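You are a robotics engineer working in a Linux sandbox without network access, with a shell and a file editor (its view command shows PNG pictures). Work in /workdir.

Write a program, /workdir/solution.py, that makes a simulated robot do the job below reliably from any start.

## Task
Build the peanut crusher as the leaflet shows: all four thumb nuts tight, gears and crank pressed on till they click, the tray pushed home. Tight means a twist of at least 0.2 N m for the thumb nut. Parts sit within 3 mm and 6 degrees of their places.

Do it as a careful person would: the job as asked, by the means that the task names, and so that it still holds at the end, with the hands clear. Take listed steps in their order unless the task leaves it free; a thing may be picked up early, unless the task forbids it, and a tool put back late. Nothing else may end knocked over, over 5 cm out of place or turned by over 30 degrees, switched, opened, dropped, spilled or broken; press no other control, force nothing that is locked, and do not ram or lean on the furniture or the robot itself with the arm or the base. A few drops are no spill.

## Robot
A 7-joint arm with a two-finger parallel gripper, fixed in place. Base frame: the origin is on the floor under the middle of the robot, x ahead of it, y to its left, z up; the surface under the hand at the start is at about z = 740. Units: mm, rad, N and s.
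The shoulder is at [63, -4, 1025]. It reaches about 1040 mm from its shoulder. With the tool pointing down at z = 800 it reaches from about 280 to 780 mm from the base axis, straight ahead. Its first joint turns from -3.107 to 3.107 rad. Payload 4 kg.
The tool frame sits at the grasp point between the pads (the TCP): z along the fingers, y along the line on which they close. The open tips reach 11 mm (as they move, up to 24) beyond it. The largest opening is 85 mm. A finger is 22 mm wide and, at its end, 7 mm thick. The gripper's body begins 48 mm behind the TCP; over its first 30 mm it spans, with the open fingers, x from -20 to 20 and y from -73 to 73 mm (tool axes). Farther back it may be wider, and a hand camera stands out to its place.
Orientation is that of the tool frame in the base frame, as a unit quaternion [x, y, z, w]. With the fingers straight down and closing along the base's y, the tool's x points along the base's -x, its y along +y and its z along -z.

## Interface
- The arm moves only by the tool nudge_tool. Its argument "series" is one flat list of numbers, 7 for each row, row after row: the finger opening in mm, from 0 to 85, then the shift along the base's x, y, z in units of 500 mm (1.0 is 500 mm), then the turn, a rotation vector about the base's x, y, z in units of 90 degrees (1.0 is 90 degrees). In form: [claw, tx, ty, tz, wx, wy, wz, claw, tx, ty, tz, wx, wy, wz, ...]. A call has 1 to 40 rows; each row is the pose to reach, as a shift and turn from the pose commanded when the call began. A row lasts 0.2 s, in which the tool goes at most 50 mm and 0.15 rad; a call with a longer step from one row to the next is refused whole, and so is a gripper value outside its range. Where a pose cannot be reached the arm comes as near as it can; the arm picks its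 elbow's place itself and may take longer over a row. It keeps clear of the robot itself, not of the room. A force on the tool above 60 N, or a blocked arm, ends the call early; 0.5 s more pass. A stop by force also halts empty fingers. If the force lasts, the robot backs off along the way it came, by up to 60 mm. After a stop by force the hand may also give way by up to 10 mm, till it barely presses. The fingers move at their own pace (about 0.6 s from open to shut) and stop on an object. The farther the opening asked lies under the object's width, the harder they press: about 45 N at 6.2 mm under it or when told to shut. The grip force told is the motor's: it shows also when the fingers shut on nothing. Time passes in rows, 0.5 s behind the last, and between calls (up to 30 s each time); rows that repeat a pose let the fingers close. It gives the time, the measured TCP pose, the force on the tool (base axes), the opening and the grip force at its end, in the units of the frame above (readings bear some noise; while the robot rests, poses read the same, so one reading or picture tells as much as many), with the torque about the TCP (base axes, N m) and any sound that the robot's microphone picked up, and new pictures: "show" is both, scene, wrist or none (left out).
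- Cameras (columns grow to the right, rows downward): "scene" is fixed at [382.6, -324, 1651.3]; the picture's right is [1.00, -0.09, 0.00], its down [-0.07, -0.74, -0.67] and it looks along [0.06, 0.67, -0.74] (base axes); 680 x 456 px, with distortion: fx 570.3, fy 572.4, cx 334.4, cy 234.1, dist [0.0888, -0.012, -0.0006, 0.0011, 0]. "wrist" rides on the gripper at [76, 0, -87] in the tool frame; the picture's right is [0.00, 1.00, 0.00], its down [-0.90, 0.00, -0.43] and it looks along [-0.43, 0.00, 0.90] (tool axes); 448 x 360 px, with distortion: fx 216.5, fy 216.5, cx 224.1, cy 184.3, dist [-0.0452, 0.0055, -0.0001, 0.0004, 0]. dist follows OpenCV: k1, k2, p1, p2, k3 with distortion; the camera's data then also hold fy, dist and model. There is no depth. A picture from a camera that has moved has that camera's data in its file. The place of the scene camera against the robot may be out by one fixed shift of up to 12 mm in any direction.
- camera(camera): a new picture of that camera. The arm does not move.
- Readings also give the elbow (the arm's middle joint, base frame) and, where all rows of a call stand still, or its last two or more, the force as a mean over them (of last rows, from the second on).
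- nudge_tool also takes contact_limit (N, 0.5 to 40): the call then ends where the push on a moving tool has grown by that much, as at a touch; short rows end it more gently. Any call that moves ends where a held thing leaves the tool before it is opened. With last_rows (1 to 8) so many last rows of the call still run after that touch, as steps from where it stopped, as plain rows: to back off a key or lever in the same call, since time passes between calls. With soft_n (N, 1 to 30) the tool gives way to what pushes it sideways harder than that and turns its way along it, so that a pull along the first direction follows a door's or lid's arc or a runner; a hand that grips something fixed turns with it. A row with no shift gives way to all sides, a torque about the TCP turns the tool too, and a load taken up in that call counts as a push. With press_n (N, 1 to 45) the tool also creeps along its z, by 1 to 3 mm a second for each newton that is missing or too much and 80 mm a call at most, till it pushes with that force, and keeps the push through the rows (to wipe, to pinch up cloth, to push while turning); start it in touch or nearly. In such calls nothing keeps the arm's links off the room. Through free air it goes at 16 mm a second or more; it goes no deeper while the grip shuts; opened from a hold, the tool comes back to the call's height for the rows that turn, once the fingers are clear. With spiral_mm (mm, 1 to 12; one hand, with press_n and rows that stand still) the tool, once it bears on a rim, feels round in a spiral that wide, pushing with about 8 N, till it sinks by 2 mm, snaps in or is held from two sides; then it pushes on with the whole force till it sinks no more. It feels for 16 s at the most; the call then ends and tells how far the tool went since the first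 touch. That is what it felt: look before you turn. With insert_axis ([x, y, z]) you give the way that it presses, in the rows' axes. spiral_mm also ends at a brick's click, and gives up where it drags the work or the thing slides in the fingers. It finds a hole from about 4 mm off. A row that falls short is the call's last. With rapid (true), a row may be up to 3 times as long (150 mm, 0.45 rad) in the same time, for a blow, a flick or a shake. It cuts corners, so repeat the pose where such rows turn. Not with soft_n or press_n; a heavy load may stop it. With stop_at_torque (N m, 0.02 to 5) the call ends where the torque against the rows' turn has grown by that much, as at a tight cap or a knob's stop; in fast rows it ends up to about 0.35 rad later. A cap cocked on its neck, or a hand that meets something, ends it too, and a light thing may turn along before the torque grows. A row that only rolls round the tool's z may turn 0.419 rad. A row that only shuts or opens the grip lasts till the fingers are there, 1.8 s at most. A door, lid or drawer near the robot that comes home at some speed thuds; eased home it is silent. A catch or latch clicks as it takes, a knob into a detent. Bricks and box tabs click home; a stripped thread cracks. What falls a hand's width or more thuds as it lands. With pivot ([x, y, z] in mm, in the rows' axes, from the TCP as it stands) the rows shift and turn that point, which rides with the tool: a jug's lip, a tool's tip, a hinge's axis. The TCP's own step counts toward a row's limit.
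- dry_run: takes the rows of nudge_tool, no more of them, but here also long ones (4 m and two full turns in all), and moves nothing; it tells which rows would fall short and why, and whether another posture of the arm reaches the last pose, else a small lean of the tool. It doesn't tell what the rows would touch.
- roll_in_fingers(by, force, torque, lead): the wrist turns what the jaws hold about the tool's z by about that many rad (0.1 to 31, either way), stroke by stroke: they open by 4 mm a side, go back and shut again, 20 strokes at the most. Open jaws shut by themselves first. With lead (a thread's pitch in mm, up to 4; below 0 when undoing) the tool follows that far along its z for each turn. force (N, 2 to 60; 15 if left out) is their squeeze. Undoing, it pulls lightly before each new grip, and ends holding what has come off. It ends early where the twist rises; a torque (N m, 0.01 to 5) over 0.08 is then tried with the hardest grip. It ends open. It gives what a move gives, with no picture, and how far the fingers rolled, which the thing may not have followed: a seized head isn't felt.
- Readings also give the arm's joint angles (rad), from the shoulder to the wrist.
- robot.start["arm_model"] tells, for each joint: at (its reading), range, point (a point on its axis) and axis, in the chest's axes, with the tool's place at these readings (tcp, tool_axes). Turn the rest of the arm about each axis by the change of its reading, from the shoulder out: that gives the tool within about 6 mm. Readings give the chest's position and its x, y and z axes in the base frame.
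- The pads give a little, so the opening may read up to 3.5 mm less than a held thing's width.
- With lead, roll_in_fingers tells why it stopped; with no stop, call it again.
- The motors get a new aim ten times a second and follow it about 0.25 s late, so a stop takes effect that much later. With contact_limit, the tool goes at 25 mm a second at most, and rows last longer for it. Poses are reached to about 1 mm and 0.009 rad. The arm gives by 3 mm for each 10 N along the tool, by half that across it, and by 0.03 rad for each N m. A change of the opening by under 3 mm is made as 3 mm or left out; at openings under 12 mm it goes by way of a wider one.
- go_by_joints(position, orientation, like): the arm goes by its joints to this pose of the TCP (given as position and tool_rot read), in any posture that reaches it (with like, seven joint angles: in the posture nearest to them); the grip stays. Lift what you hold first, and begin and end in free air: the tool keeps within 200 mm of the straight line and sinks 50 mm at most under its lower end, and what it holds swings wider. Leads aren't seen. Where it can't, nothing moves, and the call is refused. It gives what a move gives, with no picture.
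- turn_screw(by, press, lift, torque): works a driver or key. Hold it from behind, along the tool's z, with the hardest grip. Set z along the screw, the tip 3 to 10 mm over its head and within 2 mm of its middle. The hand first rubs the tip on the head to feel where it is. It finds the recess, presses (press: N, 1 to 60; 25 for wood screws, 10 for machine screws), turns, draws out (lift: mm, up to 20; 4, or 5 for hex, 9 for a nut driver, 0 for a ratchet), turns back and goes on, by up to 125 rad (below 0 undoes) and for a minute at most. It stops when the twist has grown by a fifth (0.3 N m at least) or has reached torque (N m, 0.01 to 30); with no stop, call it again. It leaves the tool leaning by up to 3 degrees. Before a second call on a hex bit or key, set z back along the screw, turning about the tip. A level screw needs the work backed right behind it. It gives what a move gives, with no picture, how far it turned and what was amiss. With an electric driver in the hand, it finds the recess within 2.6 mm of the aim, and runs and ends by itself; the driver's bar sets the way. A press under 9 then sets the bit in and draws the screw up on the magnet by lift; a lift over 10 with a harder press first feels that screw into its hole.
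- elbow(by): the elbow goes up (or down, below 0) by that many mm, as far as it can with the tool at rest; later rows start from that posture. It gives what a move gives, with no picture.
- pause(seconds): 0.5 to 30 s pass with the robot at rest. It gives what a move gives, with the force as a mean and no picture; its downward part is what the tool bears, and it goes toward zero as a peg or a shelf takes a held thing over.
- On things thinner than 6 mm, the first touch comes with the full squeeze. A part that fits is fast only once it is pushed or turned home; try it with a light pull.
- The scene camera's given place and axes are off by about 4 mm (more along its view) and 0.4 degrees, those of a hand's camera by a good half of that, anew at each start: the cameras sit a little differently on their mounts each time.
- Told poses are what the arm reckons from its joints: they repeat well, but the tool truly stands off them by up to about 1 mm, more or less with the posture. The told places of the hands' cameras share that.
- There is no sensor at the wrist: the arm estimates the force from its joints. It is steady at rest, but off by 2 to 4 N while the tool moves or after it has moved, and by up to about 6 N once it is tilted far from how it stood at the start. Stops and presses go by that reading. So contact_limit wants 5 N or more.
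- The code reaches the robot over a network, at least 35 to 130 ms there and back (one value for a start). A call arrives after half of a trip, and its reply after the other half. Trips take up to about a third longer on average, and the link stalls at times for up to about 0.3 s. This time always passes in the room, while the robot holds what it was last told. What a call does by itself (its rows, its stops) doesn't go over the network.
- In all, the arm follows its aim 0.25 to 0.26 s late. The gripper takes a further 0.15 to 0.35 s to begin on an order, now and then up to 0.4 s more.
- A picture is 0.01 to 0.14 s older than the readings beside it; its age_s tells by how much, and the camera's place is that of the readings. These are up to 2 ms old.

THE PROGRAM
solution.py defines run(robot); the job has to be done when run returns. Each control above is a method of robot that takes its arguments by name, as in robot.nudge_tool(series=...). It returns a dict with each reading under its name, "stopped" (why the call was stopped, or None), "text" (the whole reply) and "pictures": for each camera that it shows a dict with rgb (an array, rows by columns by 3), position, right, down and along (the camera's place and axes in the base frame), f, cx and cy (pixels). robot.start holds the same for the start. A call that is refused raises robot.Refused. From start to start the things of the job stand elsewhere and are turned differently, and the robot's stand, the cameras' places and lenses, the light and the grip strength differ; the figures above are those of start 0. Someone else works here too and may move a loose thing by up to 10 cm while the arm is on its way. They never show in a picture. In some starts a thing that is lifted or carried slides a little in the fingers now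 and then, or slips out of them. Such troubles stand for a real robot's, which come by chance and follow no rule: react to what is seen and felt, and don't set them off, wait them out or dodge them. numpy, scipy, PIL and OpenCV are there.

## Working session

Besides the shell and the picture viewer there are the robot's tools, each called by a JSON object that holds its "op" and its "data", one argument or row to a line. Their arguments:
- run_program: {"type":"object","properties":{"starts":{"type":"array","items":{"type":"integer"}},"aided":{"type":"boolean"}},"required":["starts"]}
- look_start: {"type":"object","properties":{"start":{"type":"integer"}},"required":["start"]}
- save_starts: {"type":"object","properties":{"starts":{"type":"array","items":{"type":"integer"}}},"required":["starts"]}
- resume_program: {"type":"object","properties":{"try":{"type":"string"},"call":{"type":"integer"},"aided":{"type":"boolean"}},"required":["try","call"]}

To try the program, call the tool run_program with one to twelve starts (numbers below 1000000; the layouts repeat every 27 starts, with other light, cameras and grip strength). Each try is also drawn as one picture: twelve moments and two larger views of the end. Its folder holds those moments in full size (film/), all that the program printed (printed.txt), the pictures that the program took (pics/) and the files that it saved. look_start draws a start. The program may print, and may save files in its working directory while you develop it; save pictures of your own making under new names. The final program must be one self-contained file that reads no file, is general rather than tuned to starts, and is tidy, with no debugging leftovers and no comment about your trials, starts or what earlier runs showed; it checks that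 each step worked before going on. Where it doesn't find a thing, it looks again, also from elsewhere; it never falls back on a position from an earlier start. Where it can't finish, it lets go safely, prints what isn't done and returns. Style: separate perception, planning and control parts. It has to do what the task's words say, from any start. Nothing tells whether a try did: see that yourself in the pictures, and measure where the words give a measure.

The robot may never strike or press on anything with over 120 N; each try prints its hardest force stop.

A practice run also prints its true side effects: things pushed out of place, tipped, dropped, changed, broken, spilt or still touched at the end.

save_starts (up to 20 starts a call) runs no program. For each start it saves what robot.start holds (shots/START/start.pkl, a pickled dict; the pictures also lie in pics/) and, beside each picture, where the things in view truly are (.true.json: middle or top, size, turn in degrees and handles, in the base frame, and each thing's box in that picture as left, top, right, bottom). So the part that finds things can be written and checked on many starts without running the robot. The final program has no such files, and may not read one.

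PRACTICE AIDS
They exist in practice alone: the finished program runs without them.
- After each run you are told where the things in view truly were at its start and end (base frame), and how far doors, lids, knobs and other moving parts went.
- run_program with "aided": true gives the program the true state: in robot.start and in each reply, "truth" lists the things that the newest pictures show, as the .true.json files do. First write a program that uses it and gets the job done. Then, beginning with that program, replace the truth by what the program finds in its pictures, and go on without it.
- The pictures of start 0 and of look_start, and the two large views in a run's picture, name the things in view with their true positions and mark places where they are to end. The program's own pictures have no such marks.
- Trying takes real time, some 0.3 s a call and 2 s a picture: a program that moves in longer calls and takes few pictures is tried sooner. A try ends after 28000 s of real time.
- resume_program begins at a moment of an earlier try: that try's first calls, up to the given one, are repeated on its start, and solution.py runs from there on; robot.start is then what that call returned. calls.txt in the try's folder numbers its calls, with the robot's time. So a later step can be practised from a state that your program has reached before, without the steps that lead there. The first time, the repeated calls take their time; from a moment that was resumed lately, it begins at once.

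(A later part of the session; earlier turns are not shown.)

```bash
cd /workdir; cat src/b_kit.py src/c_view.py
```

```text
# ======================================================================================
# The hand and the kit
# ======================================================================================
# The frame's axes: x toward the gears, y toward the yellow stop, z up from the table.

SIDES = (1, -1)
QUARTERS = list(product(SIDES, SIDES))
WALL_X, STUD_Y, SHAFT_Y, SHAFT_Z = 50.5, 48.0, 18.7, 101.0


def span(side, near, far):
    return side * near, side * far


def tip_reach(opening):
    """How far the fingertips stand beyond the TCP."""
    return np.sqrt(57.5 ** 2 - (opening / 2 - 5.5) ** 2) - 33


WRIST = Shape([cylinder(Z, 39, (-250, -85)), cylinder(Z, 47, (-350, -250)),
               box((-55, -32), (-20, 20), (-120, -83)), box((62, 98), (-15, 15), (-145, -84)),
               box((38, 78), (-48, 48), (-168, -145))], step=6)


@lru_cache(None)
def hand_shape(opening):
    """The gripper in the tool's axes; the camera and the arm's end behind it are WRIST."""
    tip, gap = tip_reach(opening), opening / 2
    solids = [box((-20, 20), (-38, 38), (-100, -48))]
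    for s in SIDES:
        solids += [box((-11, 11), span(s, gap, gap + 6.7), (tip - 37.5, tip)),
                   taper((-8, 8, *span(s, gap, gap + 14)), (-8, 8, *span(s, gap, gap + 10)),
                         (tip - 20, tip - 5)),
                   box((-9, 9), span(s, gap, gap + 15), (tip - 42, tip - 20)),
                   box((-14, 14), span(s, gap, gap + 28), (tip - 55, tip - 40)),
                   taper((-20, 20, *span(s, 6, 62 + gap / 4)), (-20, 20, *span(s, gap, gap + 30)),
                         (-90, tip - 48))]
    return Shape(solids, step=3)


def frame_shape():
    solids = [box((-85, 85), (-75, 75), (0, 12), 'green'),
              box((-43, 43), (62.7, 68.5), (12, 60), 'yellow')]
    for s in SIDES:
        wall = span(s, 43.5, 57.5)
        solids += [box(wall, (-62.5, 62.5), (12, 88), 'green')]
        solids += [box(wall, y, (88, 111.3), 'green') for y in ((-62.5, -31.4), (-6, 6), (31.4, 62.5))]
    solids += [cylinder(Z, 3, (111.3, 131), through=(s * WALL_X, t * STUD_Y, 0)) for s, t in QUARTERS]
    return Shape(solids, step=4)


def block_shape():
    solids = [box((-10.5, 10.5), (-12.15, 12.15), (0, 8), 'brass')]
    for s in SIDES:
        cheek = (-10.5, 10.5, *span(s, 5.55, 12.15))
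        solids += [taper(cheek, cheek, (8, 20.4), 'brass'),
                   taper(cheek, (-10.5, 10.5, *span(s, 7.5, 12.15)), (20.4, 24), 'brass')]
    solids += [box(span(s, 7.7, 10.5), span(t, 12.15, 15), (0, 24), 'brass') for s, t in QUARTERS]
    return Shape(solids, step=1.5)


def roller_shape(colour, crank_end):
    solids = [cylinder(X, 17.5, (-38, 38), colour), cylinder(X, 5, (-61, -38)),
              cylinder(X, 5, (38, 62.5)), cylinder(X, 8, (62.5, 65)), cylinder(X, 5, (65, 77))]
    return Shape(solids + [cylinder(X, 3.9, (77, 94))] * crank_end)


def bar_shape():
    holes = [((0, s * STUD_Y, z), Z, 3.75) for s in SIDES for z in (0, 12)]
    return Shape([box((-8, 8), (-62, 62), (0, 12), 'red'), cylinder(Z, 3, (12, 21.5))], holes)


def nut_shape():
    solids = [cylinder(Z, 12.3, (5, 15), 'black'), cylinder(Z, 7, (0, 5), 'black')]
    return Shape(solids, [((0, 0, z), Z, 3.35) for z in (0, 15)], step=1.2)


def gear_shape(teeth, root, colour):
    tooth = taper((-6, 6, -1.9, 1.9), (-6, 6, -0.8, 0.8), (root - 0.4, root + 2.9), colour)
    solids = [tooth.placed(spin @ turn(Y * np.pi / 2)) for spin in spins(Z, teeth)]
    bore = [((0, 0, z), Z, 5.3) for z in (-6, 6)]
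    blurred = Shape([cylinder(Z, root + 0.7, (-6, 6), colour)], bore)
    return Shape([cylinder(Z, root, (-6, 6), colour)] + solids, bore, step=1.4, afar=blurred)


def crank_shape():
    solids = [cylinder(X, 10, (0, 16)), box((0, 5), (6, 66), (-8, 8)),
              cylinder(X, 9.2, (12, 51), 'wood', (0, 57, 0), sharp=False),
              Solid(cylinder(X, 7, (5, 12), through=(0, 57, 0)).corners, 'wood')]
    return Shape(solids, [((0, 0, 0), X, 4.2), ((16, 0, 0), X, 4.2), ((51.5, 57, 0), X, 8.3)], step=1.5)


def walls(low, high, z, thickness, colour=''):
    """Four walls between two rectangles, each given by its outer half sizes."""
    def long_wall(s, a, b):
        return (-a, a, *span(s, b - thickness, b))

    def short_wall(s, a, b):
        return (*span(s, a - thickness, a), -b, b)

    return [taper(wall(s, *low), wall(s, *high), z, colour)
            for s in SIDES for wall in (long_wall, short_wall)]


def hopper_shape():
    throat, rim = (38.7, 17.2), (62.7, 48.7)
    solids = walls(throat, throat, (0, 14), 3.2) + walls(throat, rim, (14, 61.4), 3.2)
    solids += walls(rim, rim, (61.4, 81), 3.2) + [box(span(s, 38.7, 61), (-12, 12), (3, 7)) for s in SIDES]
    return Shape(solids, step=3)


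def tray_shape():
    solids = [box((-39.5, 39.5), (-57, 57), (0, 3.5), 'orange'), box((-5.75, 5.75), (-83, -57), (11, 35), 'orange')]
    return Shape(solids + walls((39.5, 57), (41, 59), (0, 40), 2.6, 'orange'), step=3)


LEAFLET = Shape([taper((-208, 208, 0, 140), (-208, 208, 124, 140), (0, 279)),
                 Solid(taper((-200, 200, 1, 3), (-200, 200, 6, 8), (4, 15)).corners, 'white')], step=8)
ROLLER_REST = Shape([box((-36, 36), (-65, 65), (0, 7.5), 'wood')]
                    + [box((-36, 36), span(s, y, y + 6), (7.5, 12.5), 'wood') for s in SIDES for y in (18, 49)], step=3)
ON_REST = TABLE + 7.5


@dataclass(eq=False)
class Pinch:
    """A place to grip, in the part's axes: its middle, the line of closing and the width."""
    centre: tuple
    axis: np.ndarray
    width: float
    depth: float = 10    # how far the fingertips may go past the middle

    def holds(self, downs, depths, leans=(0,)):
        """Holds that lean about the line of closing and go at most so deep along one or two ways down."""
        downs = np.atleast_2d(downs)
        mean = downs.sum(axis=0)
        for lean, side in product(np.multiply(leans, DEG), SIDES):
            z = turn(self.axis * lean)[:3, :3] @ unit(mean - self.axis * (self.axis @ mean))
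            if (downs @ z).min() < 0.48:
                continue
            across = np.cross(self.axis, z)
            room = depths - 11 * abs(downs @ across)
            if np.ptp(downs @ across) > 0.5:
                beyond, aside = np.linalg.solve(downs @ np.column_stack([z, across]), room)
            else:
                aside = np.clip(8 * lean, -6, 6)
                beyond = ((room - aside * downs @ across) / (downs @ z)).min()
            if beyond > -1 and abs(aside) < 9.5:
                position = self.centre + z * (beyond - tip_reach(self.width)) + across * aside
                yield Hold(facing(z, side * self.axis, position), self.width)


@dataclass(eq=False)
class Hold:
    """The tool's pose in the part's axes, and the width between the pads."""
    tool: np.ndarray
    width: float


@dataclass(eq=False)
class Kind:
    name: str
    shape: Shape
    colour: str         # by which it is noticed, if it has one
    ups: list           # its own directions that can point up at rest, the best for fitting first
    twins: list         # turns about its origin that leave it the same
    pinches: list       # where it can be gripped to move it about
    holds: list = ()    # the holds in which it can be fitted, the best first
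    seats: list = ()    # its places, in the frame's axes
    rolls: list = ()    # further turns that it may have at its place
    way_in: np.ndarray = None    # the last stretch to its place, in the frame's axes
    depth: float = 0    # the part of that stretch in which it is guided
    axle: np.ndarray = None    # the axis about which it may spin at its place
    good_ups: int = 1   # how many of the ups it can be fitted from


def round_pinches(axis, centre, width, depth=10):
    across = np.roll(axis, 1)
    return [Pinch(centre, spin[:3, :3] @ across, width, depth) for spin in spins(axis, 24)[:12]]


def roller_kind(name, colour, y):
    pinches = round_pinches(X, (2, 0, 0), 35)
    holds = [*pinches[0].holds(-Z, 7), *pinches[0].holds(-Z, 4.5)]
    return Kind(name, roller_shape(colour, y < 0), colour, [Z], spins(X, 36), pinches, holds,
                [shift((0, y, SHAFT_Z))], way_in=-30 * Z, depth=16)


def gear_kind(name, teeth, root, colour, y, depth):
    pinches = round_pinches(Z, (0, 0, 0), 2 * root + 0.5)
    twins = [spin @ flip for spin in spins(Z, teeth) for flip in spins(X, 2)]
    return Kind(name, gear_shape(teeth, root, colour), colour, [Z, X], twins, pinches,
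                list(pinches[0].holds(-Z, 4))[:1], [shift((72.5, y, SHAFT_Z)) @ turn(Y * np.pi / 2)],
                way_in=-(depth + 14) * X, depth=depth, axle=Z)


HALF_TURNS = spins(Z, 2)
FRAME = Kind('frame', frame_shape(), 'green', [Z], [SAME],
             [Pinch((s * WALL_X, 0, 92), X, 14) for s in SIDES])
BLOCK = Kind('bearing block', block_shape(), 'brass', [Z, Y, X, -Z], HALF_TURNS,
             [Pinch((0, 0, 12), X, 21), Pinch((0, 0, 12), Y, 30), Pinch((0, 0, 12), Z, 24)],
             list(Pinch((0, 0, 12), X, 21).holds(-Z, 8, (0, 15, -15))),
             [shift((s * WALL_X, t * SHAFT_Y, 88)) for s, t in QUARTERS], way_in=-35 * Z, depth=23.3)
SILVER = roller_kind('long silver roller', '', -SHAFT_Y)
BLACK = roller_kind('short black roller', 'black', SHAFT_Y)
BAR = Kind('clamp bar', bar_shape(), 'red', [Z, Y, X], HALF_TURNS,
           [Pinch((0, y, 6), X, 16) for y in (0, 25, -25)] + [Pinch((0, y, 6), Z, 12) for y in (16, -16)]
           + round_pinches(Z, (0, 0, 17), 6, depth=4),
           list(Pinch((0, 0, 8), X, 16).holds(-Z, 2.2)),
           [shift((s * WALL_X, 0, 112)) for s in SIDES], way_in=-31 * Z, depth=19)
NUT = Kind('thumb nut', nut_shape(), 'black', [Z, X, -Z], spins(Z, 24), round_pinches(Z, (0, 0, 10), 24.4),
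           list(Pinch((0, 0, 10), X, 24.4).holds(-Z, 6))[:1],
           [shift((s * WALL_X, t * STUD_Y, 124)) for s, t in QUARTERS], way_in=-19 * Z, depth=7)
WHITE = gear_kind('small white gear', 15, 13.9, 'white', -SHAFT_Y, 27.5)
BLUE = gear_kind('large blue gear', 22, 21.0, 'blue', SHAFT_Y, 10.5)
CRANK = Kind('crank', crank_shape(), 'wood', [Z, -Z, X], [SAME],
             [Pinch((19, 0, 0), Y, 20), Pinch((2.5, 30, 0), X, 5), Pinch((28, 57, 0), Y, 19)],
             [hold for z in (Z, -Z) for hold in Pinch((19, 0, 0), Y, 20).holds(z, 6)],
             [shift((80, -SHAFT_Y, SHAFT_Z))], spins(X, 24), way_in=-28 * X, depth=14, axle=X, good_ups=2)
HOPPER = Kind('hopper', hopper_shape(), '', [Z, unit((0, 61.4, 31.5)), X, -Z], HALF_TURNS,
              [Pinch((x, s * 47.1, 73), Y, 3.2) for s in SIDES for x in (0, 30, -30)]
              + [Pinch((s * 61.1, y, 73), X, 3.2) for s in SIDES for y in (0, 22, -22)] + [Pinch((0, 0, 7), Y, 34.4, 6)],
              list(Pinch((0, 47.1, 73), Y, 3.2).holds(-Z, 8, (0, 15, -15))),
              [shift((0, 0, 121))], way_in=-28 * Z, depth=9.5)
TRAY = Kind('catch tray', tray_shape(), 'orange', [Z, -Y, X, -X, -Z], [SAME],
            [Pinch((0, -73, 28), X, 11.5), Pinch((0, -73, 23), Z, 24), Pinch((0, 57.2, 28), Y, 2.6)]
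            + [Pinch((s * 39.4, y, 28), X, 2.6) for s in SIDES for y in (0, 30, -30)],
            list(Pinch((0, -76, 28), X, 11.5).holds(-Z, 10, (25, 35, 45))),
            [shift((0, 3.2, 12.5))], way_in=145 * Y - 7 * Z, depth=125)
STEPS = [BLOCK, BLACK, SILVER, BAR, NUT, WHITE, BLUE, CRANK, HOPPER, TRAY]
ROLLERS, CLAMPED, PRESSED = (BLACK, SILVER), STEPS[:5], (WHITE, BLUE, CRANK)


@dataclass(eq=False)
class Thing:
    """Something on the table; once it has a seat, it is part of the crusher."""
    shape: Shape
    pose: np.ndarray
    kind: Kind = None
    seat: np.ndarray = None
    clicked: bool = False

    @property
    def centre(self):
        return apply(self.pose, self.shape.centre)

    @property
    def skin(self):
        return apply(self.pose, self.shape.skin[0])

    @property
    def loose(self):
        return self.kind in STEPS and self.seat is None

    def is_by(self, spot, margin):
        return self.shape.boxes(apply(inv(self.pose), spot), margin)


class Bench:
    """What stands where on the table."""

    def __init__(self, centre):
        self.centre, self.things, self.frame = centre, [], None
        self.top = self.fence = None

    def others(self, *things):
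        return [thing for thing in self.things if thing not in things]

    def of_kind(self, kind):
        return [thing for thing in self.things if thing.kind is kind]

    def at_seat(self, kind, seat):
        return next((part for part in self.of_kind(kind) if not part.loose and near(part.seat, seat, 1, 4)), None)

    @property
    def crusher(self):
        """The shape of the frame with what is fitted to it; only what is clamped fast counts with its edges."""
        solids = list(FRAME.shape.solids)
        for part in (thing for thing in self.things if thing.seat is not None):
            placed = [solid.placed(part.seat) for solid in part.shape.afar.solids]
            solids += placed if part.kind in CLAMPED else [Solid(solid.corners) for solid in placed]
        return Shape(solids, step=3)

    def place_frame(self, pose):
        self.frame.pose = pose
        for thing in self.things:
            if thing.seat is not None:
                thing.pose = pose @ thing.seat

    def mark_out(self):
        """Takes the area round all things as table top; it, and the floor before it, are free of walls."""
        corners = np.vstack([apply(thing.pose, thing.shape.corners)[:, :2] for thing in self.things])
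        self.top = ConvexHull(corners).equations
        beside = apply(turn(-75 * DEG * Z), 550 * unit(self.centre * (1, 1, 0)))[:2]
        self.fence = ConvexHull(np.vstack([corners, (0, 0), beside])).equations - (0, 0, 100)

    def floors(self, spot):
        """The heights that a part near a spot may lie at: on the table, in the frame or tray, or on the rest."""
        decks = [thing for thing in self.things
                 if thing.shape in (FRAME.shape, TRAY.shape, ROLLER_REST) and thing.is_by(spot, 15)]
        return [TABLE] + [TABLE + thing.shape.solids[0].corners[:, 2].max() for thing in decks]


def within(outline, points):
    return (points[..., :2] @ outline[:, :2].T + outline[:, 2]).max(axis=-1) < 0


def resting(shape, turned, spot, floor=TABLE):
    """The pose in which the shape, turned so, lies on the floor with its middle over the spot."""
    rotation = turned[:3, :3]
    middle, lowest = rotation @ shape.centre, (shape.corners @ rotation[2]).min()
    return rigid(rotation, (spot[0] - middle[0], spot[1] - middle[1], floor - lowest))


# ======================================================================================
# Perception
# ======================================================================================

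LIKELY, SURE = 0.3, 0.42    # qualities of a match
BLUR = 1.0                  # the size of a pixel from which a gear's teeth blur
EDGE_BINS = 12
STILL = np.zeros((1, 3))
FLAT = (30, 30, 0.3, 0.002, 0.002, 1)    # how freely a thing on the table shifts and turns
LOOSE = (30, 30, 30, 1, 1, 1)
WIDE_REACHES = (6, 5, 4, 3, 3, 2, 2, 1.5, 1.5)    # how many pixels away a fit seeks edges, step by step
HUES = {'red': (1, 10, 0.35), 'orange': (17, 10, 0.5), 'wood': (22, 10, 0.25), 'brass': (41, 13, 0.25),
        'yellow': (46, 14, 0.4), 'green': (140, 25, 0.25), 'blue': (222, 20, 0.25)}    # hue, leeway, saturation


def camera_pose(picture):
    axes = np.column_stack([picture[name] for name in ('right', 'down', 'along')])
    return rigid(Rotation.from_matrix(axes).as_matrix(), picture['position'])


class Lens:
    """What is learnt of the wrist camera: the error of its told place, and how it sees grey."""
    mount, grey = SAME, np.ones(3, np.float32)


class View:
    """A picture of the wrist camera, with the hand that shows in it."""

    def __init__(self, picture, tool, opening, lens):
        self.rgb = np.asarray(picture['rgb'], np.float32)[..., :3]
        self.told, self.lens = camera_pose(picture), lens
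        self.hand = Thing(hand_shape(round(opening)), tool)
        self.focus = np.array([picture['f'], picture.get('fy', picture['f'])], float)
        self.middle = np.array([picture['cx'], picture['cy']], float)
        self.bend = np.array(picture.get('dist', np.zeros(5)), float)
        self.size = np.array(self.rgb.shape[1::-1])

    @property
    def pose(self):
        return self.told @ self.lens.mount

    @property
    def eye(self):
        return self.pose[:3, 3]

    def project(self, points):
        """Pixels of points; those behind the camera or far aside fall outside the picture."""
        pose = self.pose
        local = (points - pose[:3, 3]) @ pose[:3, :3]
        depth = np.maximum(local[..., 2], 1e-3)
        x, y = np.clip(local[..., 0] / depth, -1.7, 1.7), np.clip(local[..., 1] / depth, -1.7, 1.7)
        k1, k2, p1, p2, k3 = self.bend
        r = x * x + y * y
        scale = 1 + r * (k1 + r * (k2 + r * k3))
        bent = (x * scale + 2 * p1 * x * y + p2 * (r + 2 * x * x),
                y * scale + 2 * p2 * x * y + p1 * (r + 2 * y * y))
        return np.stack(bent, axis=-1) * self.focus + self.middle

    def project_shifted(self, points, offsets):
        """Pixels of the points for each of many small shifts."""
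        pixels = self.project(points)
        return pixels + np.tensordot(offsets, [self.project(points + axis) - pixels for axis in (X, Y, Z)], 1)

    def inside(self, pixels, border=3):
        return ((pixels > border) & (pixels < self.size - 1 - border)).all(axis=-1)

    def shows(self, points, screens=()):
        """Which points are in the picture and not behind the hand or one of the screens."""
        shown = self.inside(self.project(points))
        for thing in [*screens, self.hand]:
            local = inv(thing.pose)
            shown[shown] = ~thing.shape.hides(apply(local, points[shown]), apply(local, self.eye))
        return shown

    def scale(self, point):
        """The size of a pixel at a point."""
        return norm(point - self.eye) / self.focus[0]

    def cells(self, pixels):
        """The rows and columns of pixels."""
        cells = np.clip(np.round(pixels).astype(int), 0, self.size - 1)
        return cells[..., 1], cells[..., 0]

    @cached_property
    def colours(self):
        """For each colour's name, how well each pixel has it (0 to 1)."""
        def above(value, low, high):
            return np.clip((value - low) / (high - low), 0, 1)

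        balanced = (cv2.GaussianBlur(self.rgb, (0, 0), 0.6) + 4) / self.lens.grey
        hue, saturation, value = cv2.split(cv2.cvtColor(balanced, cv2.COLOR_RGB2HSV))
        masks = {name: above(-abs((hue - middle + 180) % 360 - 180), -leeway - 2, -leeway + 2)
                 * above(saturation, least - 0.07, least + 0.07) for name, (middle, leeway, least) in HUES.items()}
        shrink = np.clip((self.eye[2] - TABLE) / self.focus[0] / 5, 0.12, 1)
        small = cv2.resize(np.clip(value * 0.7, 0, 255).astype(np.uint8), None, fx=shrink, fy=shrink,
                           interpolation=cv2.INTER_AREA)
        shade = value * 0.7 / np.maximum(cv2.resize(cv2.medianBlur(small, 21), tuple(self.size)), 1)
        plain = above(-saturation, -0.4, -0.25)
        return dict(masks, black=plain * above(-shade, -0.92, -0.75), white=plain * above(shade, 1.15, 1.4))

    @cached_property
    def slopes(self):
        """The gradient of the colour channel that changes most at each pixel."""
        smooth = cv2.GaussianBlur(self.rgb, (0, 0), 0.7)
        dx, dy = (cv2.Sobel(smooth, cv2.CV_32F, *order) / 8 for order in ((1, 0), (0, 1)))
        best = (dx ** 2 + dy ** 2).argmax(axis=2)[..., None]
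        return tuple(np.take_along_axis(d, best, axis=2)[..., 0] for d in (dx, dy))

    @cached_property
    def grain(self):
        return max(float(np.percentile(np.hypot(*self.slopes), 35)), 0.4)

    @cached_property
    def edge_nearness(self):
        """For each direction, how near each pixel is to an edge that runs that way (0 to 1)."""
        dx, dy = self.slopes
        gain = 10 / self.grain
        edges = cv2.Canny((dx * gain).astype(np.int16), (dy * gain).astype(np.int16), 22, 40,
                          L2gradient=True) > 0
        angle, maps = np.arctan2(dy, dx), []
        for k in range(EDGE_BINS):
            fitting = edges & (abs(wrap(2 * (angle - k * np.pi / EDGE_BINS))) < 44 * DEG)
            away = cv2.distanceTransform((~fitting).astype(np.uint8), cv2.DIST_L2, 3)
            maps.append(np.exp(-0.5 * (np.minimum(away, 9) / 1.2) ** 2))
        return np.array(maps)

    def edges_of(self, shape, pose, screens):
        """The shape's edges that show: points, pixels, normals in the picture, and weights."""
        shape = shape.afar if self.scale(pose[:3, 3]) > BLUR else shape
        points, along = shape.outline(apply(inv(pose), self.eye))
        points, along = apply(pose, points), along @ pose[:3, :3].T
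        shown = self.shows(points, screens)
        points, along = points[shown], along[shown]
        pixels = self.project(points)
        run = (self.project(points + along * 0.1) - pixels) * 10 * shape.step
        return points, pixels, unit(run[:, ::-1] * (-1, 1)), np.minimum(norm(run, axis=1), 3)

    def nearness(self, pixels, normals):
        bins = np.round(np.arctan2(normals[:, 1], normals[:, 0]) * EDGE_BINS / np.pi).astype(int)
        return self.edge_nearness[(bins % EDGE_BINS, *self.cells(pixels))]

    def edge_offsets(self, pixels, normals, reach):
        """How far along each normal the most likely edge lies, and how strong it is."""
        steps = np.arange(-reach - 1, reach + 1.01, 0.25)
        line = pixels[:, None] + steps[:, None] * normals[:, None]
        aside = (normals[:, ::-1] * (-1, 1))[:, None]
        profile = sum(cv2.remap(self.rgb, (line + k * aside).astype(np.float32), None, cv2.INTER_CUBIC)
                      for k in (-1, 0, 1)) / 3
        rise = norm(profile[:, 4:] - profile[:, :-4], axis=2)
        before, here, after, steps = rise[:, :-2], rise[:, 1:-1], rise[:, 2:], steps[3:-3]
        peaks = np.where((here >= before) & (here > after), here, 0)
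        best = np.arange(len(pixels)), (peaks * np.exp(-0.5 * (steps / (0.6 * reach)) ** 2)).argmax(axis=1)
        bend = np.minimum(before[best] - 2 * here[best] + after[best], -1e-6)
        return steps[best[1]] + np.clip((before[best] - after[best]) / bend, -2, 2) / 8, peaks[best]

    def pulls(self, shape, pose, screens, reach, axes):
        """Normal equations for the small motion, in the given axes, that lays the shape on its edges."""
        points, pixels, normals, weights = self.edges_of(shape, pose, screens)
        if len(points) < 5:
            return np.zeros((6, 6)), np.zeros(6)
        offsets, strength = self.edge_offsets(pixels, normals, reach)
        weights = weights / max(weights.sum(), 120) * 600
        weights *= np.clip(strength / (5 * self.grain) - 0.6, 0, 1) / (1 + (offsets / (0.3 * reach)) ** 2) ** 2
        rates = np.column_stack([((self.project(points + 0.1 * axis) - pixels) * normals).sum(axis=1) * 10
                                 for axis in axes[:3, :3].T])
        rows = np.hstack([rates, np.cross(apply(inv(axes), points), rates)])
        return rows.T @ (rows * weights[:, None]), rows.T @ (weights * offsets)


def motion(step):
    return shift(step[:3]) @ turn(step[3:])


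def fit(views, shape, pose, screens=(), spread=FLAT, axes=SAME, reaches=(3, 2.5, 2, 1.5, 1.5), pivot=None):
    """The pose near the given one that fits the pictures' edges; spread is how far it may be off."""
    stiffness, total = np.diag(1 / np.square(spread)), np.zeros(6)
    for reach in reaches:
        here = rigid(axes[:3, :3], apply(pose, shape.centre if pivot is None else pivot))
        matrices, vectors = zip(*[view.pulls(shape, pose, screens, reach, here) for view in views])
        step = np.linalg.solve(sum(matrices) + stiffness, sum(vectors) - stiffness @ total)
        pose, total = here @ motion(step) @ inv(here) @ pose, total + step
    return pose


def edge_match(views, shape, pose, screens, offsets=STILL):
    """The share of the shape's outline that lies on edges, for each shift of the pose."""
    found, length = np.zeros(len(offsets)), 6 + 0.6 * shape.radius
    for view in views:
        points, _, normals, weights = view.edges_of(shape, pose, screens)
        every = 1 + len(points) * len(offsets) // 100000
        pixels = view.project_shifted(points[::every], offsets)
        found += view.nearness(pixels, normals[::every]) @ weights[::every] * every
        length += weights[::every].sum() * every
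    return found / length


def colour_match(views, shape, pose, screens, offsets=STILL):
    """The share of the shape's coloured surface that shows in its colour; each colour counts alike."""
    points, colours = shape.skin
    shares = []
    for colour in sorted(set(colours) - {''}):
        patch, found, count = points[colours == colour], np.ones(len(offsets)), 3
        patch = patch[::1 + len(patch) // min(600, 100000 // len(offsets))]
        for view in views:
            front = apply(pose, patch[~shape.hides(patch, apply(inv(pose), view.eye))])
            pixels = view.project_shifted(front[view.shows(front, screens)], offsets)
            found, count = found + view.colours[colour][view.cells(pixels)].sum(axis=1), count + pixels.shape[1]
        shares.append(found / count)
    return np.mean(shares, axis=0) if shares else np.ones(len(offsets))


def matches(views, shape, pose, screens, offsets):
    """How well the pictures bear out the shape (0 to 1), for each shift of the pose."""
    colour = colour_match(views, shape, pose, screens, offsets)
    return edge_match(views, shape, pose, screens, offsets) * np.minimum(colour / 0.7, 1)


def match(views, shape, pose, screens):
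    return matches(views, shape, pose, screens, STILL)[0]
```

```bash
cd /workdir; cat src/d_find.py
```

```text
def best_first(found):
    return sorted(found, key=lambda pair: -pair[0])


def best_views(views, point, screens, count):
    """The views that show a place best: unhidden, and from near."""
    around = point + grid(24, 12)
    ranked = best_first((view.shows(around, screens).mean() ** 2 / view.scale(point), view) for view in views)
    return [view for worth, view in ranked[:count] if worth > 0.3 * ranked[0][0] > 0]


def attitudes(shape, up, step):
    """The different ways in which the shape can lie with this direction up."""
    period = next(angle for angle in (step, np.pi, 2 * np.pi)
                  if shape.distance(apply(turn(up * angle, shape.centre), shape.skin[0])).max() < 0.5)
    return [turn(Z * yaw) @ align(up, Z) for yaw in np.arange(0, period - 0.01, step)]


def likelier(views, shape, pose, rival, screens):
    """Of two poses the better, with its match. Where both match alike, the edges that differ decide."""
    def distinct(pose, rival):
        found, length = 0, 5
        for view in views:
            points, pixels, normals, weights = view.edges_of(shape, pose, screens)
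            weights = weights * (abs(shape.distance(apply(inv(rival), points))) > 2)
            found, length = found + view.nearness(pixels, normals) @ weights, length + weights.sum()
        return found / length

    qualities = [match(views, shape, either, screens) for either in (pose, rival)]
    lead = qualities[1] - qualities[0] - 0.02
    if abs(lead) < 0.1 and not near(pose, rival, 4, 0.5):
        lead = distinct(rival, pose) - max(distinct(pose, rival) + 0.02, LIKELY)
    return (qualities[1], rival) if lead > 0 else (qualities[0], pose)


def right_way_round(views, shape, pose, screens):
    """The pose, or the one a half turn from it about the shape's origin or its middle, with its match."""
    for pivot in (np.zeros(3), shape.centre):
        rival = fit(views, shape, turn(Z * np.pi, apply(pose, pivot)) @ pose, screens)
        quality, pose = likelier(views, shape, pose, rival, screens)
    return quality, pose


def best_fit(views, shape, poses, offsets, screens, spread):
    """Shifts each pose to where it matches best and fits the likeliest; returns the best match and its pose."""
    guesses = []
    for pose in poses:
        scores = matches(views[:2], shape, pose, screens, offsets)
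        guesses.append((scores.max(), shift(offsets[scores.argmax()]) @ pose))
    poses = [fit(views, shape, pose, screens, spread) for _, pose in best_first(guesses)[:6]]
    return best_first((match(views, shape, pose, screens), pose) for pose in poses)[0]


def locate(views, shape, spot, leeway, screens, ups=(Z,), floors=(TABLE,), spread=FLAT):
    """How well the shape fits at best, lying within leeway of the spot, and its pose there."""
    spot = np.array([*spot[:2], max(floors) + 10])
    views = best_views(views, spot, screens, 3)
    if not views:
        return 0, SAME
    pixel = views[0].scale(spot)
    offsets = np.vstack([grid(leeway, max(1.5 * pixel, leeway / 22)) + (floor - TABLE) * Z for floor in floors])

    def lying(up):
        turns = attitudes(shape, up, np.clip(4 * pixel / shape.radius, 4 * DEG, 15 * DEG))
        pose = best_fit(views, shape, [resting(shape, turned, spot) for turned in turns], offsets, screens, spread)[1]
        return right_way_round(views, shape, pose, screens)

    def evidence(found):
        return (found[0] - LIKELY) * sum(view.edges_of(shape, found[1], screens)[3].sum() for view in views)

    return max(map(lying, ups), key=lambda found: evidence(found) if found[0] > LIKELY else found[0] - 1)


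def slants(kind):
    """The directions that may point up when a part leans on something."""
    angle, found = np.clip(12 / kind.shape.radius, 12 * DEG, 35 * DEG), []
    for up, spin in product(kind.ups, spins(Z, 8)):
        slant = (align(Z, up) @ spin @ turn(X * angle))[:3, 2]
        if not any(twin[:3, :3] @ slant @ other > np.cos(0.8 * angle) for twin in kind.twins for other in found):
            found.append(slant)
    return found


def settle(views, shape, pose, screens):
    """Of the poses that lean somewhat otherwise on the same floor the best, with its match."""
    centre, floor = apply(pose, shape.centre), apply(pose, shape.corners)[:, 2].min()
    poses = [resting(shape, turn((tilt + yaw * Z) * DEG) @ pose, centre, floor)
             for tilt, yaw in product(grid(24, 8), (-5, 0, 5))]
    return best_fit(best_views(views, centre, screens, 3) or views, shape, poses, grid(9, 1.5), screens, LOOSE)


def locate_fallen(views, bench, kind, spot):
    """Like locate, for a part that may lie any way up, or lean on something near it."""
    shape, floors = kind.shape, bench.floors(spot)
    found = locate(views, shape, spot, 16, bench.things, kind.ups, floors)
    if 0 < found[0] < 0.68 and any(thing.is_by(spot, shape.radius + 10) for thing in bench.things):
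        leaning = locate(views, shape, spot, 16, bench.things, slants(kind), floors, LOOSE)
        quality, pose = best_first(settle(views, shape, pose, bench.things) for _, pose in (found, leaning))[0]
        found = best_first([found, (quality - 0.06, pose)])[0]
    return found


class PlanView:
    """Pictures laid out on a level plane, to search the whole table."""
    CELL = 4.0

    def __init__(self, views, centre, half_size, height, screens=()):
        line = np.arange(-half_size, half_size, self.CELL)
        self.points = np.stack(np.broadcast_arrays(centre[0] + line, centre[1] + line[:, None], height), axis=-1)
        self.sights = []
        for view in views:
            shown = view.shows(self.points.reshape(-1, 3), screens).reshape(len(line), -1)
            self.sights.append((view, shown, view.project(self.points[shown])))

    def mean(self, measure):
        """The mean over the views of measure(view, points, pixels)."""
        total, count = np.zeros((2, *self.points.shape[:2]), np.float32)
        for view, shown, pixels in self.sights:
            total[shown] += measure(view, self.points[shown], pixels)
            count += shown
        return total / (count + 0.3)

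    def peaks(self, values, apart, count):
        size = 2 * int(apart / self.CELL) + 1
        tops = np.argwhere((values >= cv2.dilate(values, np.ones((size, size)))) & (values > 0.12 * values.max()))
        return [tuple(top) for top in tops[np.argsort(-values[tuple(tops.T)])[:count]]]

    def mask(self, colour):
        return self.mean(lambda view, _, pixels: view.colours[colour][view.cells(pixels)])

    def patches(self, colour, size, count):
        """The middles of the patches of a colour that are about this wide."""
        mask = self.mask(colour)
        inner, outer = (cv2.GaussianBlur(mask, (0, 0), share * size / self.CELL) for share in (0.3, 0.7))
        return [self.points[top] for top in self.peaks(inner - outer, size / 2, count)]

    def outlines(self, corners, count, weight=1):
        """The poses at which a level line through these corners lies on edges."""
        def nearness(way):
            def measure(view, points, pixels):
                return view.nearness(pixels, (view.project(points + way) - pixels)[:, ::-1] * (-1, 1))
            return self.mean(measure)

        edges = [weight * nearness(spin[:3, 0]) for spin in spins(Z, 2 * EDGE_BINS)[:EDGE_BINS]]
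        radius, turns, sums = int(norm(corners, axis=1).max() / self.CELL) + 2, spins(Z, 144)[:72], []
        for spin in turns:
            ends, total = apply(spin, corners), 0
            for a, b in zip(ends, ends[1:]):
                stroke = np.zeros((2 * radius + 1,) * 2, np.float32)
                cv2.line(stroke, *(np.round(end[:2] / self.CELL + radius).astype(int) for end in (a, b)), 1.0)
                edge = edges[round(heading(b - a) * EDGE_BINS / np.pi) % EDGE_BINS]
                total = total + cv2.filter2D(edge, -1, stroke / stroke.sum(), borderType=cv2.BORDER_CONSTANT)
            sums.append(total)
        best = np.argmax(sums, axis=0)
        return [shift(self.points[top] * (1, 1, 0)) @ turns[best[top]]
                for top in self.peaks(np.max(sums, axis=0), 12, count)]


def learn_grey(views, centre):
    """Takes the table round the centre as grey."""
    points = centre + grid(300, 10)
    colours = np.vstack([view.rgb[view.cells(view.project(points[view.shows(points)]))] for view in views]) + 4
    views[0].lens.grey = np.median(colours / colours.mean(axis=1, keepdims=True), axis=0).astype(np.float32)


def learn_mount(views, frame):
    """Corrects the camera's place on the hand, and the frame's pose, so that all views agree; tells if they do."""
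    lens, total = views[0].lens, np.zeros(12)
    poses = [locate([view], frame.shape, frame.centre, 22, ())[1] for view in views]
    poses = [fit([view], frame.shape, pose, (), (30, 30, 6, 0.01, 0.01, 1)) for view, pose in zip(views, poses)]
    rates = np.vstack([np.hstack([np.eye(3, 2), -view.pose[:3, :3]]) for view in views])
    start = np.linalg.lstsq(rates, np.concatenate([pose[:3, 3] - TABLE * Z for pose in poses]), rcond=None)[0]
    frame.pose, lens.mount = level(rigid(poses[0][:3, :3], (*start[:2], 0))), lens.mount @ shift(start[2:])
    stiffness = np.diag(1 / np.square((30, 30, 0.5, 0.002, 0.002, 1, 5, 5, 5, 0.01, 0.01, 0.01)))
    for reach in (5, 4, 4, 3, 3, 3, 2, 2, 2, 2, 1.5, 1.5, 1.5, 1.5):
        matrix, vector = stiffness.copy(), -stiffness @ total
        for view in views:
            seen = inv(view.pose) @ frame.pose
            link = np.hstack([np.kron(np.eye(2), seen[:3, :3]), -np.eye(6)])
            link[:3, 3:6] = np.cross(seen[:3, 3], seen[:3, :3].T).T
            a, b = view.pulls(frame.shape, frame.pose, (), reach, view.pose)
            matrix, vector = matrix + link.T @ a @ link, vector + link.T @ b
        step = np.linalg.solve(matrix, vector)
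        frame.pose, lens.mount, total = frame.pose @ motion(step[:6]), lens.mount @ motion(step[6:]), total + step
    return min(match([view], frame.shape, frame.pose, ()) for view in views) > SURE


def find_leaflet(views, bench):
    """The leaflet's stand, by its lower edge."""
    plan, found = PlanView(views, bench.centre, 650, TABLE + 2, bench.things), []
    for line in plan.outlines([(-208, 0, 0), (208, 0, 0)], 20, maximum_filter(plan.mask('white'), 7)):
        pose = max((shift(TABLE * Z) @ line @ spin for spin in HALF_TURNS), key=lambda pose: pose[:3, 1] @ pose[:3, 3])
        slides = np.outer(np.arange(-60, 61, 3), pose[:3, 0])
        pose = shift(slides[edge_match(views, LEAFLET, pose, bench.things, slides).argmax()]) @ pose
        pose = fit(views, LEAFLET, pose, bench.things, reaches=(8, 6, 4, 3, 2))
        found.append((match(views, LEAFLET, pose, bench.things), pose))
    return [Thing(LEAFLET, pose) for quality, pose in best_first(found)[:1] if quality > LIKELY]


def likely_spots(views, bench, kind, plan):
    """Places where the pictures hint at a part of this kind."""
    if kind is HOPPER:
        rim = [(s * 61, t * 47, 0) for s, t in ((1, 1), (1, -1), (-1, -1), (-1, 1), (1, 1))]
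        plan = PlanView(views, bench.centre, 650, TABLE + 81, bench.things)
        return [pose[:3, 3] for pose in plan.outlines(rim, 4)]
    if kind is SILVER:
        return [apply(black.pose, (8, side * 71, 0)) for black in bench.of_kind(BLACK) for side in SIDES]
    points, colours = kind.shape.skin
    sizes = np.sort(np.ptp(points[colours == kind.colour], axis=0))
    spots = plan.patches(kind.colour, np.sqrt(sizes[1] * sizes[2]), 5 * len(kind.seats) + 4)
    alike = [thing for thing in bench.things if thing.shape is ROLLER_REST and kind is CRANK]
    return [spot for spot in spots if not any(thing.is_by(spot, 20) for thing in alike)]


def has_bore(views, part):
    """Whether the white gear, where it lies flat, is dark in its middle, as other bright round things are not."""
    def brightness(view, points):
        return np.median(view.rgb[view.cells(view.project(points))])

    top = part.centre + 6 * Z
    return part.kind is not WHITE or abs(part.pose[2, 2]) < 0.97 or any(
        brightness(view, top + grid(3, 1.5)) < 0.75 * brightness(view, ring(top, Z, 10, 16)[0])
        for view in best_views(views, top, (), 2))


def find_parts(views, bench, kind, count, last_seen=None):
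    """Up to count more parts of a kind. One that was last seen somewhere may lie any way up."""
    shape, lost = kind.shape, last_seen is not None
    spots = likely_spots(views, bench, kind, PlanView(views, bench.centre, 650, TABLE + 12, bench.things))
    if lost:
        alike = bench.of_kind(TRAY) if kind is CRANK else []
        spots = [spot for spot in spots if not any(thing.is_by(spot, 10) for thing in alike)]
        spots += list(last_seen + grid(0 if kind.colour else 140, 70))
        spots = [spot for spot in spots if within(bench.top - (0, 0, 200), spot) and norm(spot[:2]) > 200]
    found = [locate(views, shape, spot, 8 + 0.5 * shape.radius, bench.things, kind.ups if lost else kind.ups[:1],
                    bench.floors(spot) if lost else [ON_REST if kind in ROLLERS else TABLE]) for spot in spots]
    parts = []
    for quality, pose in best_first(found):
        part = Thing(shape, pose, kind)
        inside = [other.shape.distance(points) < 0 if lost else other.shape.boxes(points, 0)
                  for other in bench.things + parts for points in [apply(inv(other.pose), part.skin)]]
        real = quality > (0.2 if lost else SURE if kind.colour else LIKELY)
        if real and all(mask.mean() < 0.25 for mask in inside) and (lost or has_bore(views, part)):
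            parts.append(part)
    return parts[:count]


def take_stock(views, bench):
    """Puts on the bench whatever the views show that it lacks; tells whether nothing is missing then."""
    if not any(thing.shape is LEAFLET for thing in bench.things):
        bench.things += find_leaflet(views, bench)
    for kind in (TRAY, BLACK, SILVER, HOPPER, BAR, BLUE, CRANK, WHITE, BLOCK, NUT):
        missing = len(kind.seats) - len(bench.of_kind(kind))
        found = find_parts(views, bench, kind, missing) if missing else []
        bench.things += found
        if kind is SILVER and found:
            black = bench.of_kind(BLACK)[0].pose
            bench.things.append(Thing(ROLLER_REST, shift((found[0].pose - black)[:3, 3] / 2 - 25 * Z) @ black))
    return all(len(bench.of_kind(kind)) == len(kind.seats) for kind in STEPS)


def sight(views, thing, screens):
    """The pose of a part that lies near its place, most likely the same way up as before; or None."""
    shape, floors = thing.shape, [thing.skin[:, 2].min()]
    kept = fit(views, shape, thing.pose, screens, reaches=WIDE_REACHES)
    rival = locate(views, shape, thing.centre, 25, screens, [thing.pose[2, :3]], floors)[1]
    quality, pose = likelier(views, shape, right_way_round(views, shape, kept, screens)[1], rival, screens)
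    if quality < 0.55:
        tipped = locate(views, shape, thing.centre, 25, screens, thing.kind.ups, floors)
        quality, pose = tipped if tipped[0] > max(quality + 0.12, 0.5) else (quality, pose)
    return pose if quality > LIKELY else None


def track_frame(view, bench, screens):
    """The frame's pose if it stands near where it stood, or None; a view that barely shows it changes nothing."""
    shape, offsets, kept = bench.crusher, grid(24, 2), level(bench.frame.pose)
    length = view.edges_of(shape, kept, screens)[3].sum()
    if length < 500:
        return bench.frame.pose

    def fitted(pose, doubt=0):
        pose = fit([view], shape, pose, screens, (8, 8, 0.5, 0.002, 0.002, 0.1), reaches=WIDE_REACHES)
        return edge_match([view], shape, pose, screens)[0] - doubt * (not near(pose, kept, 4, 0.04)), pose

    found = [fitted(kept)]
    if found[0][0] < 0.56:
        for pose in (kept @ turn(Z * yaw * DEG) for yaw in range(-12, 13, 2)):
            offset = offsets[edge_match([view], shape, pose, screens, offsets).argmax()]
            found.append(fitted(shift(offset) @ pose, 120 / length))
    quality, pose = best_first(found)[0]
    return pose if quality > SURE - 40 / length else None


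def track_grip(view, part):
    """The pose of a held part in the tool's axes, or None; it can only slide and turn between the pads."""
    tool, shape, axle = view.hand.pose, part.shape, part.kind.axle
    grips, spread = [part.pose], np.array([2, 0.3, 1, 0.01, 0.1, 0.005])
    if axle is not None:
        grips = [part.pose @ turn(axle * angle) for angle in np.arange(-12, 13, 3) * DEG]
        spread[3:] += 0.1 * abs(part.pose[:3, :3] @ axle)

    def best(asides, depths, tilts, spread):
        slides, found = np.array([(x, 0, z) for x in asides for z in depths], float), []
        for grip, tilt in product(grips, tilts):
            pose, offsets = tool @ turn(Y * tilt, 12 * Z) @ grip, slides @ tool[:3, :3].T
            scores = edge_match([view], shape, pose, (), offsets) - 0.008 * norm(slides, axis=1) - 0.3 * abs(tilt)
            found.append((scores.max(), shift(offsets[scores.argmax()]) @ pose))
        poses = [fit([view], shape, pose, (), spread, tool, pivot=None if axle is None else np.zeros(3))
                 for _, pose in best_first(found)[:3]]
        return best_first((edge_match([view], shape, pose, ())[0], pose) for pose in poses)[0]

    if part.kind is CRANK:    # its depth in the fingers hardly shows, so the planned one is trusted more
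        kept, doubt = best(range(-9, 10), [0], [0], spread * (1, 1, 0.05, 1, 0.03, 1)), 0.13
    else:
        kept, doubt = best([0], [0], [0], spread), 0.04
    slid = best(range(-9, 10), range(-6, 10), np.arange(-20, 21, 4) * DEG, spread)
    quality, pose = slid if slid[0] > kept[0] + doubt else kept
    return inv(tool) @ pose if quality > LIKELY else None


def hangs_askew(view, part):
    """Whether a part that is held by a thin wall has rolled between the pads."""
    tool, pads = view.hand.pose, 15 * Z
    poses = [fit([view], part.shape, tool @ turn(X * roll, pads) @ part.pose, (), (3, 0.4, 3, 0.1, 0.1, 0.03), tool,
                 WIDE_REACHES, apply(inv(part.pose), pads)) for roll in np.arange(-12, 13, 3) * DEG]
    pose = max(poses, key=lambda pose: edge_match([view], part.shape, pose, ())[0])
    return abs(turn_between(part.pose, inv(tool) @ pose)[0]) > 4 * DEG


def nearest_seat(part, frame, seat):
    """The seat, turned as the part is where that is free."""
    seats = [seat @ roll for roll in part.kind.rolls or [SAME]]
    return min(seats, key=lambda seat: norm(turn_between(frame @ seat, part.pose)))


def seat_in_view(view, part, frame, screens):
    """The part's seat, spun about its axle as the view shows it; None if the part does not show there."""
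    seats = [part.seat] if part.kind.axle is None else [part.seat @ spin for spin in spins(part.kind.axle, 90)]
    seat = max(seats, key=lambda seat: edge_match([view], part.shape, frame @ seat, screens)[0])
    pose = fit([view], part.shape, frame @ seat, screens, (1.5, 1.5, 1.5, 0.03, 0.03, 0.03))
    seen = edge_match([view], part.shape, pose, screens)[0] > LIKELY and near(pose, frame @ seat, 5, 0.14)
    return seat if seen else None
```

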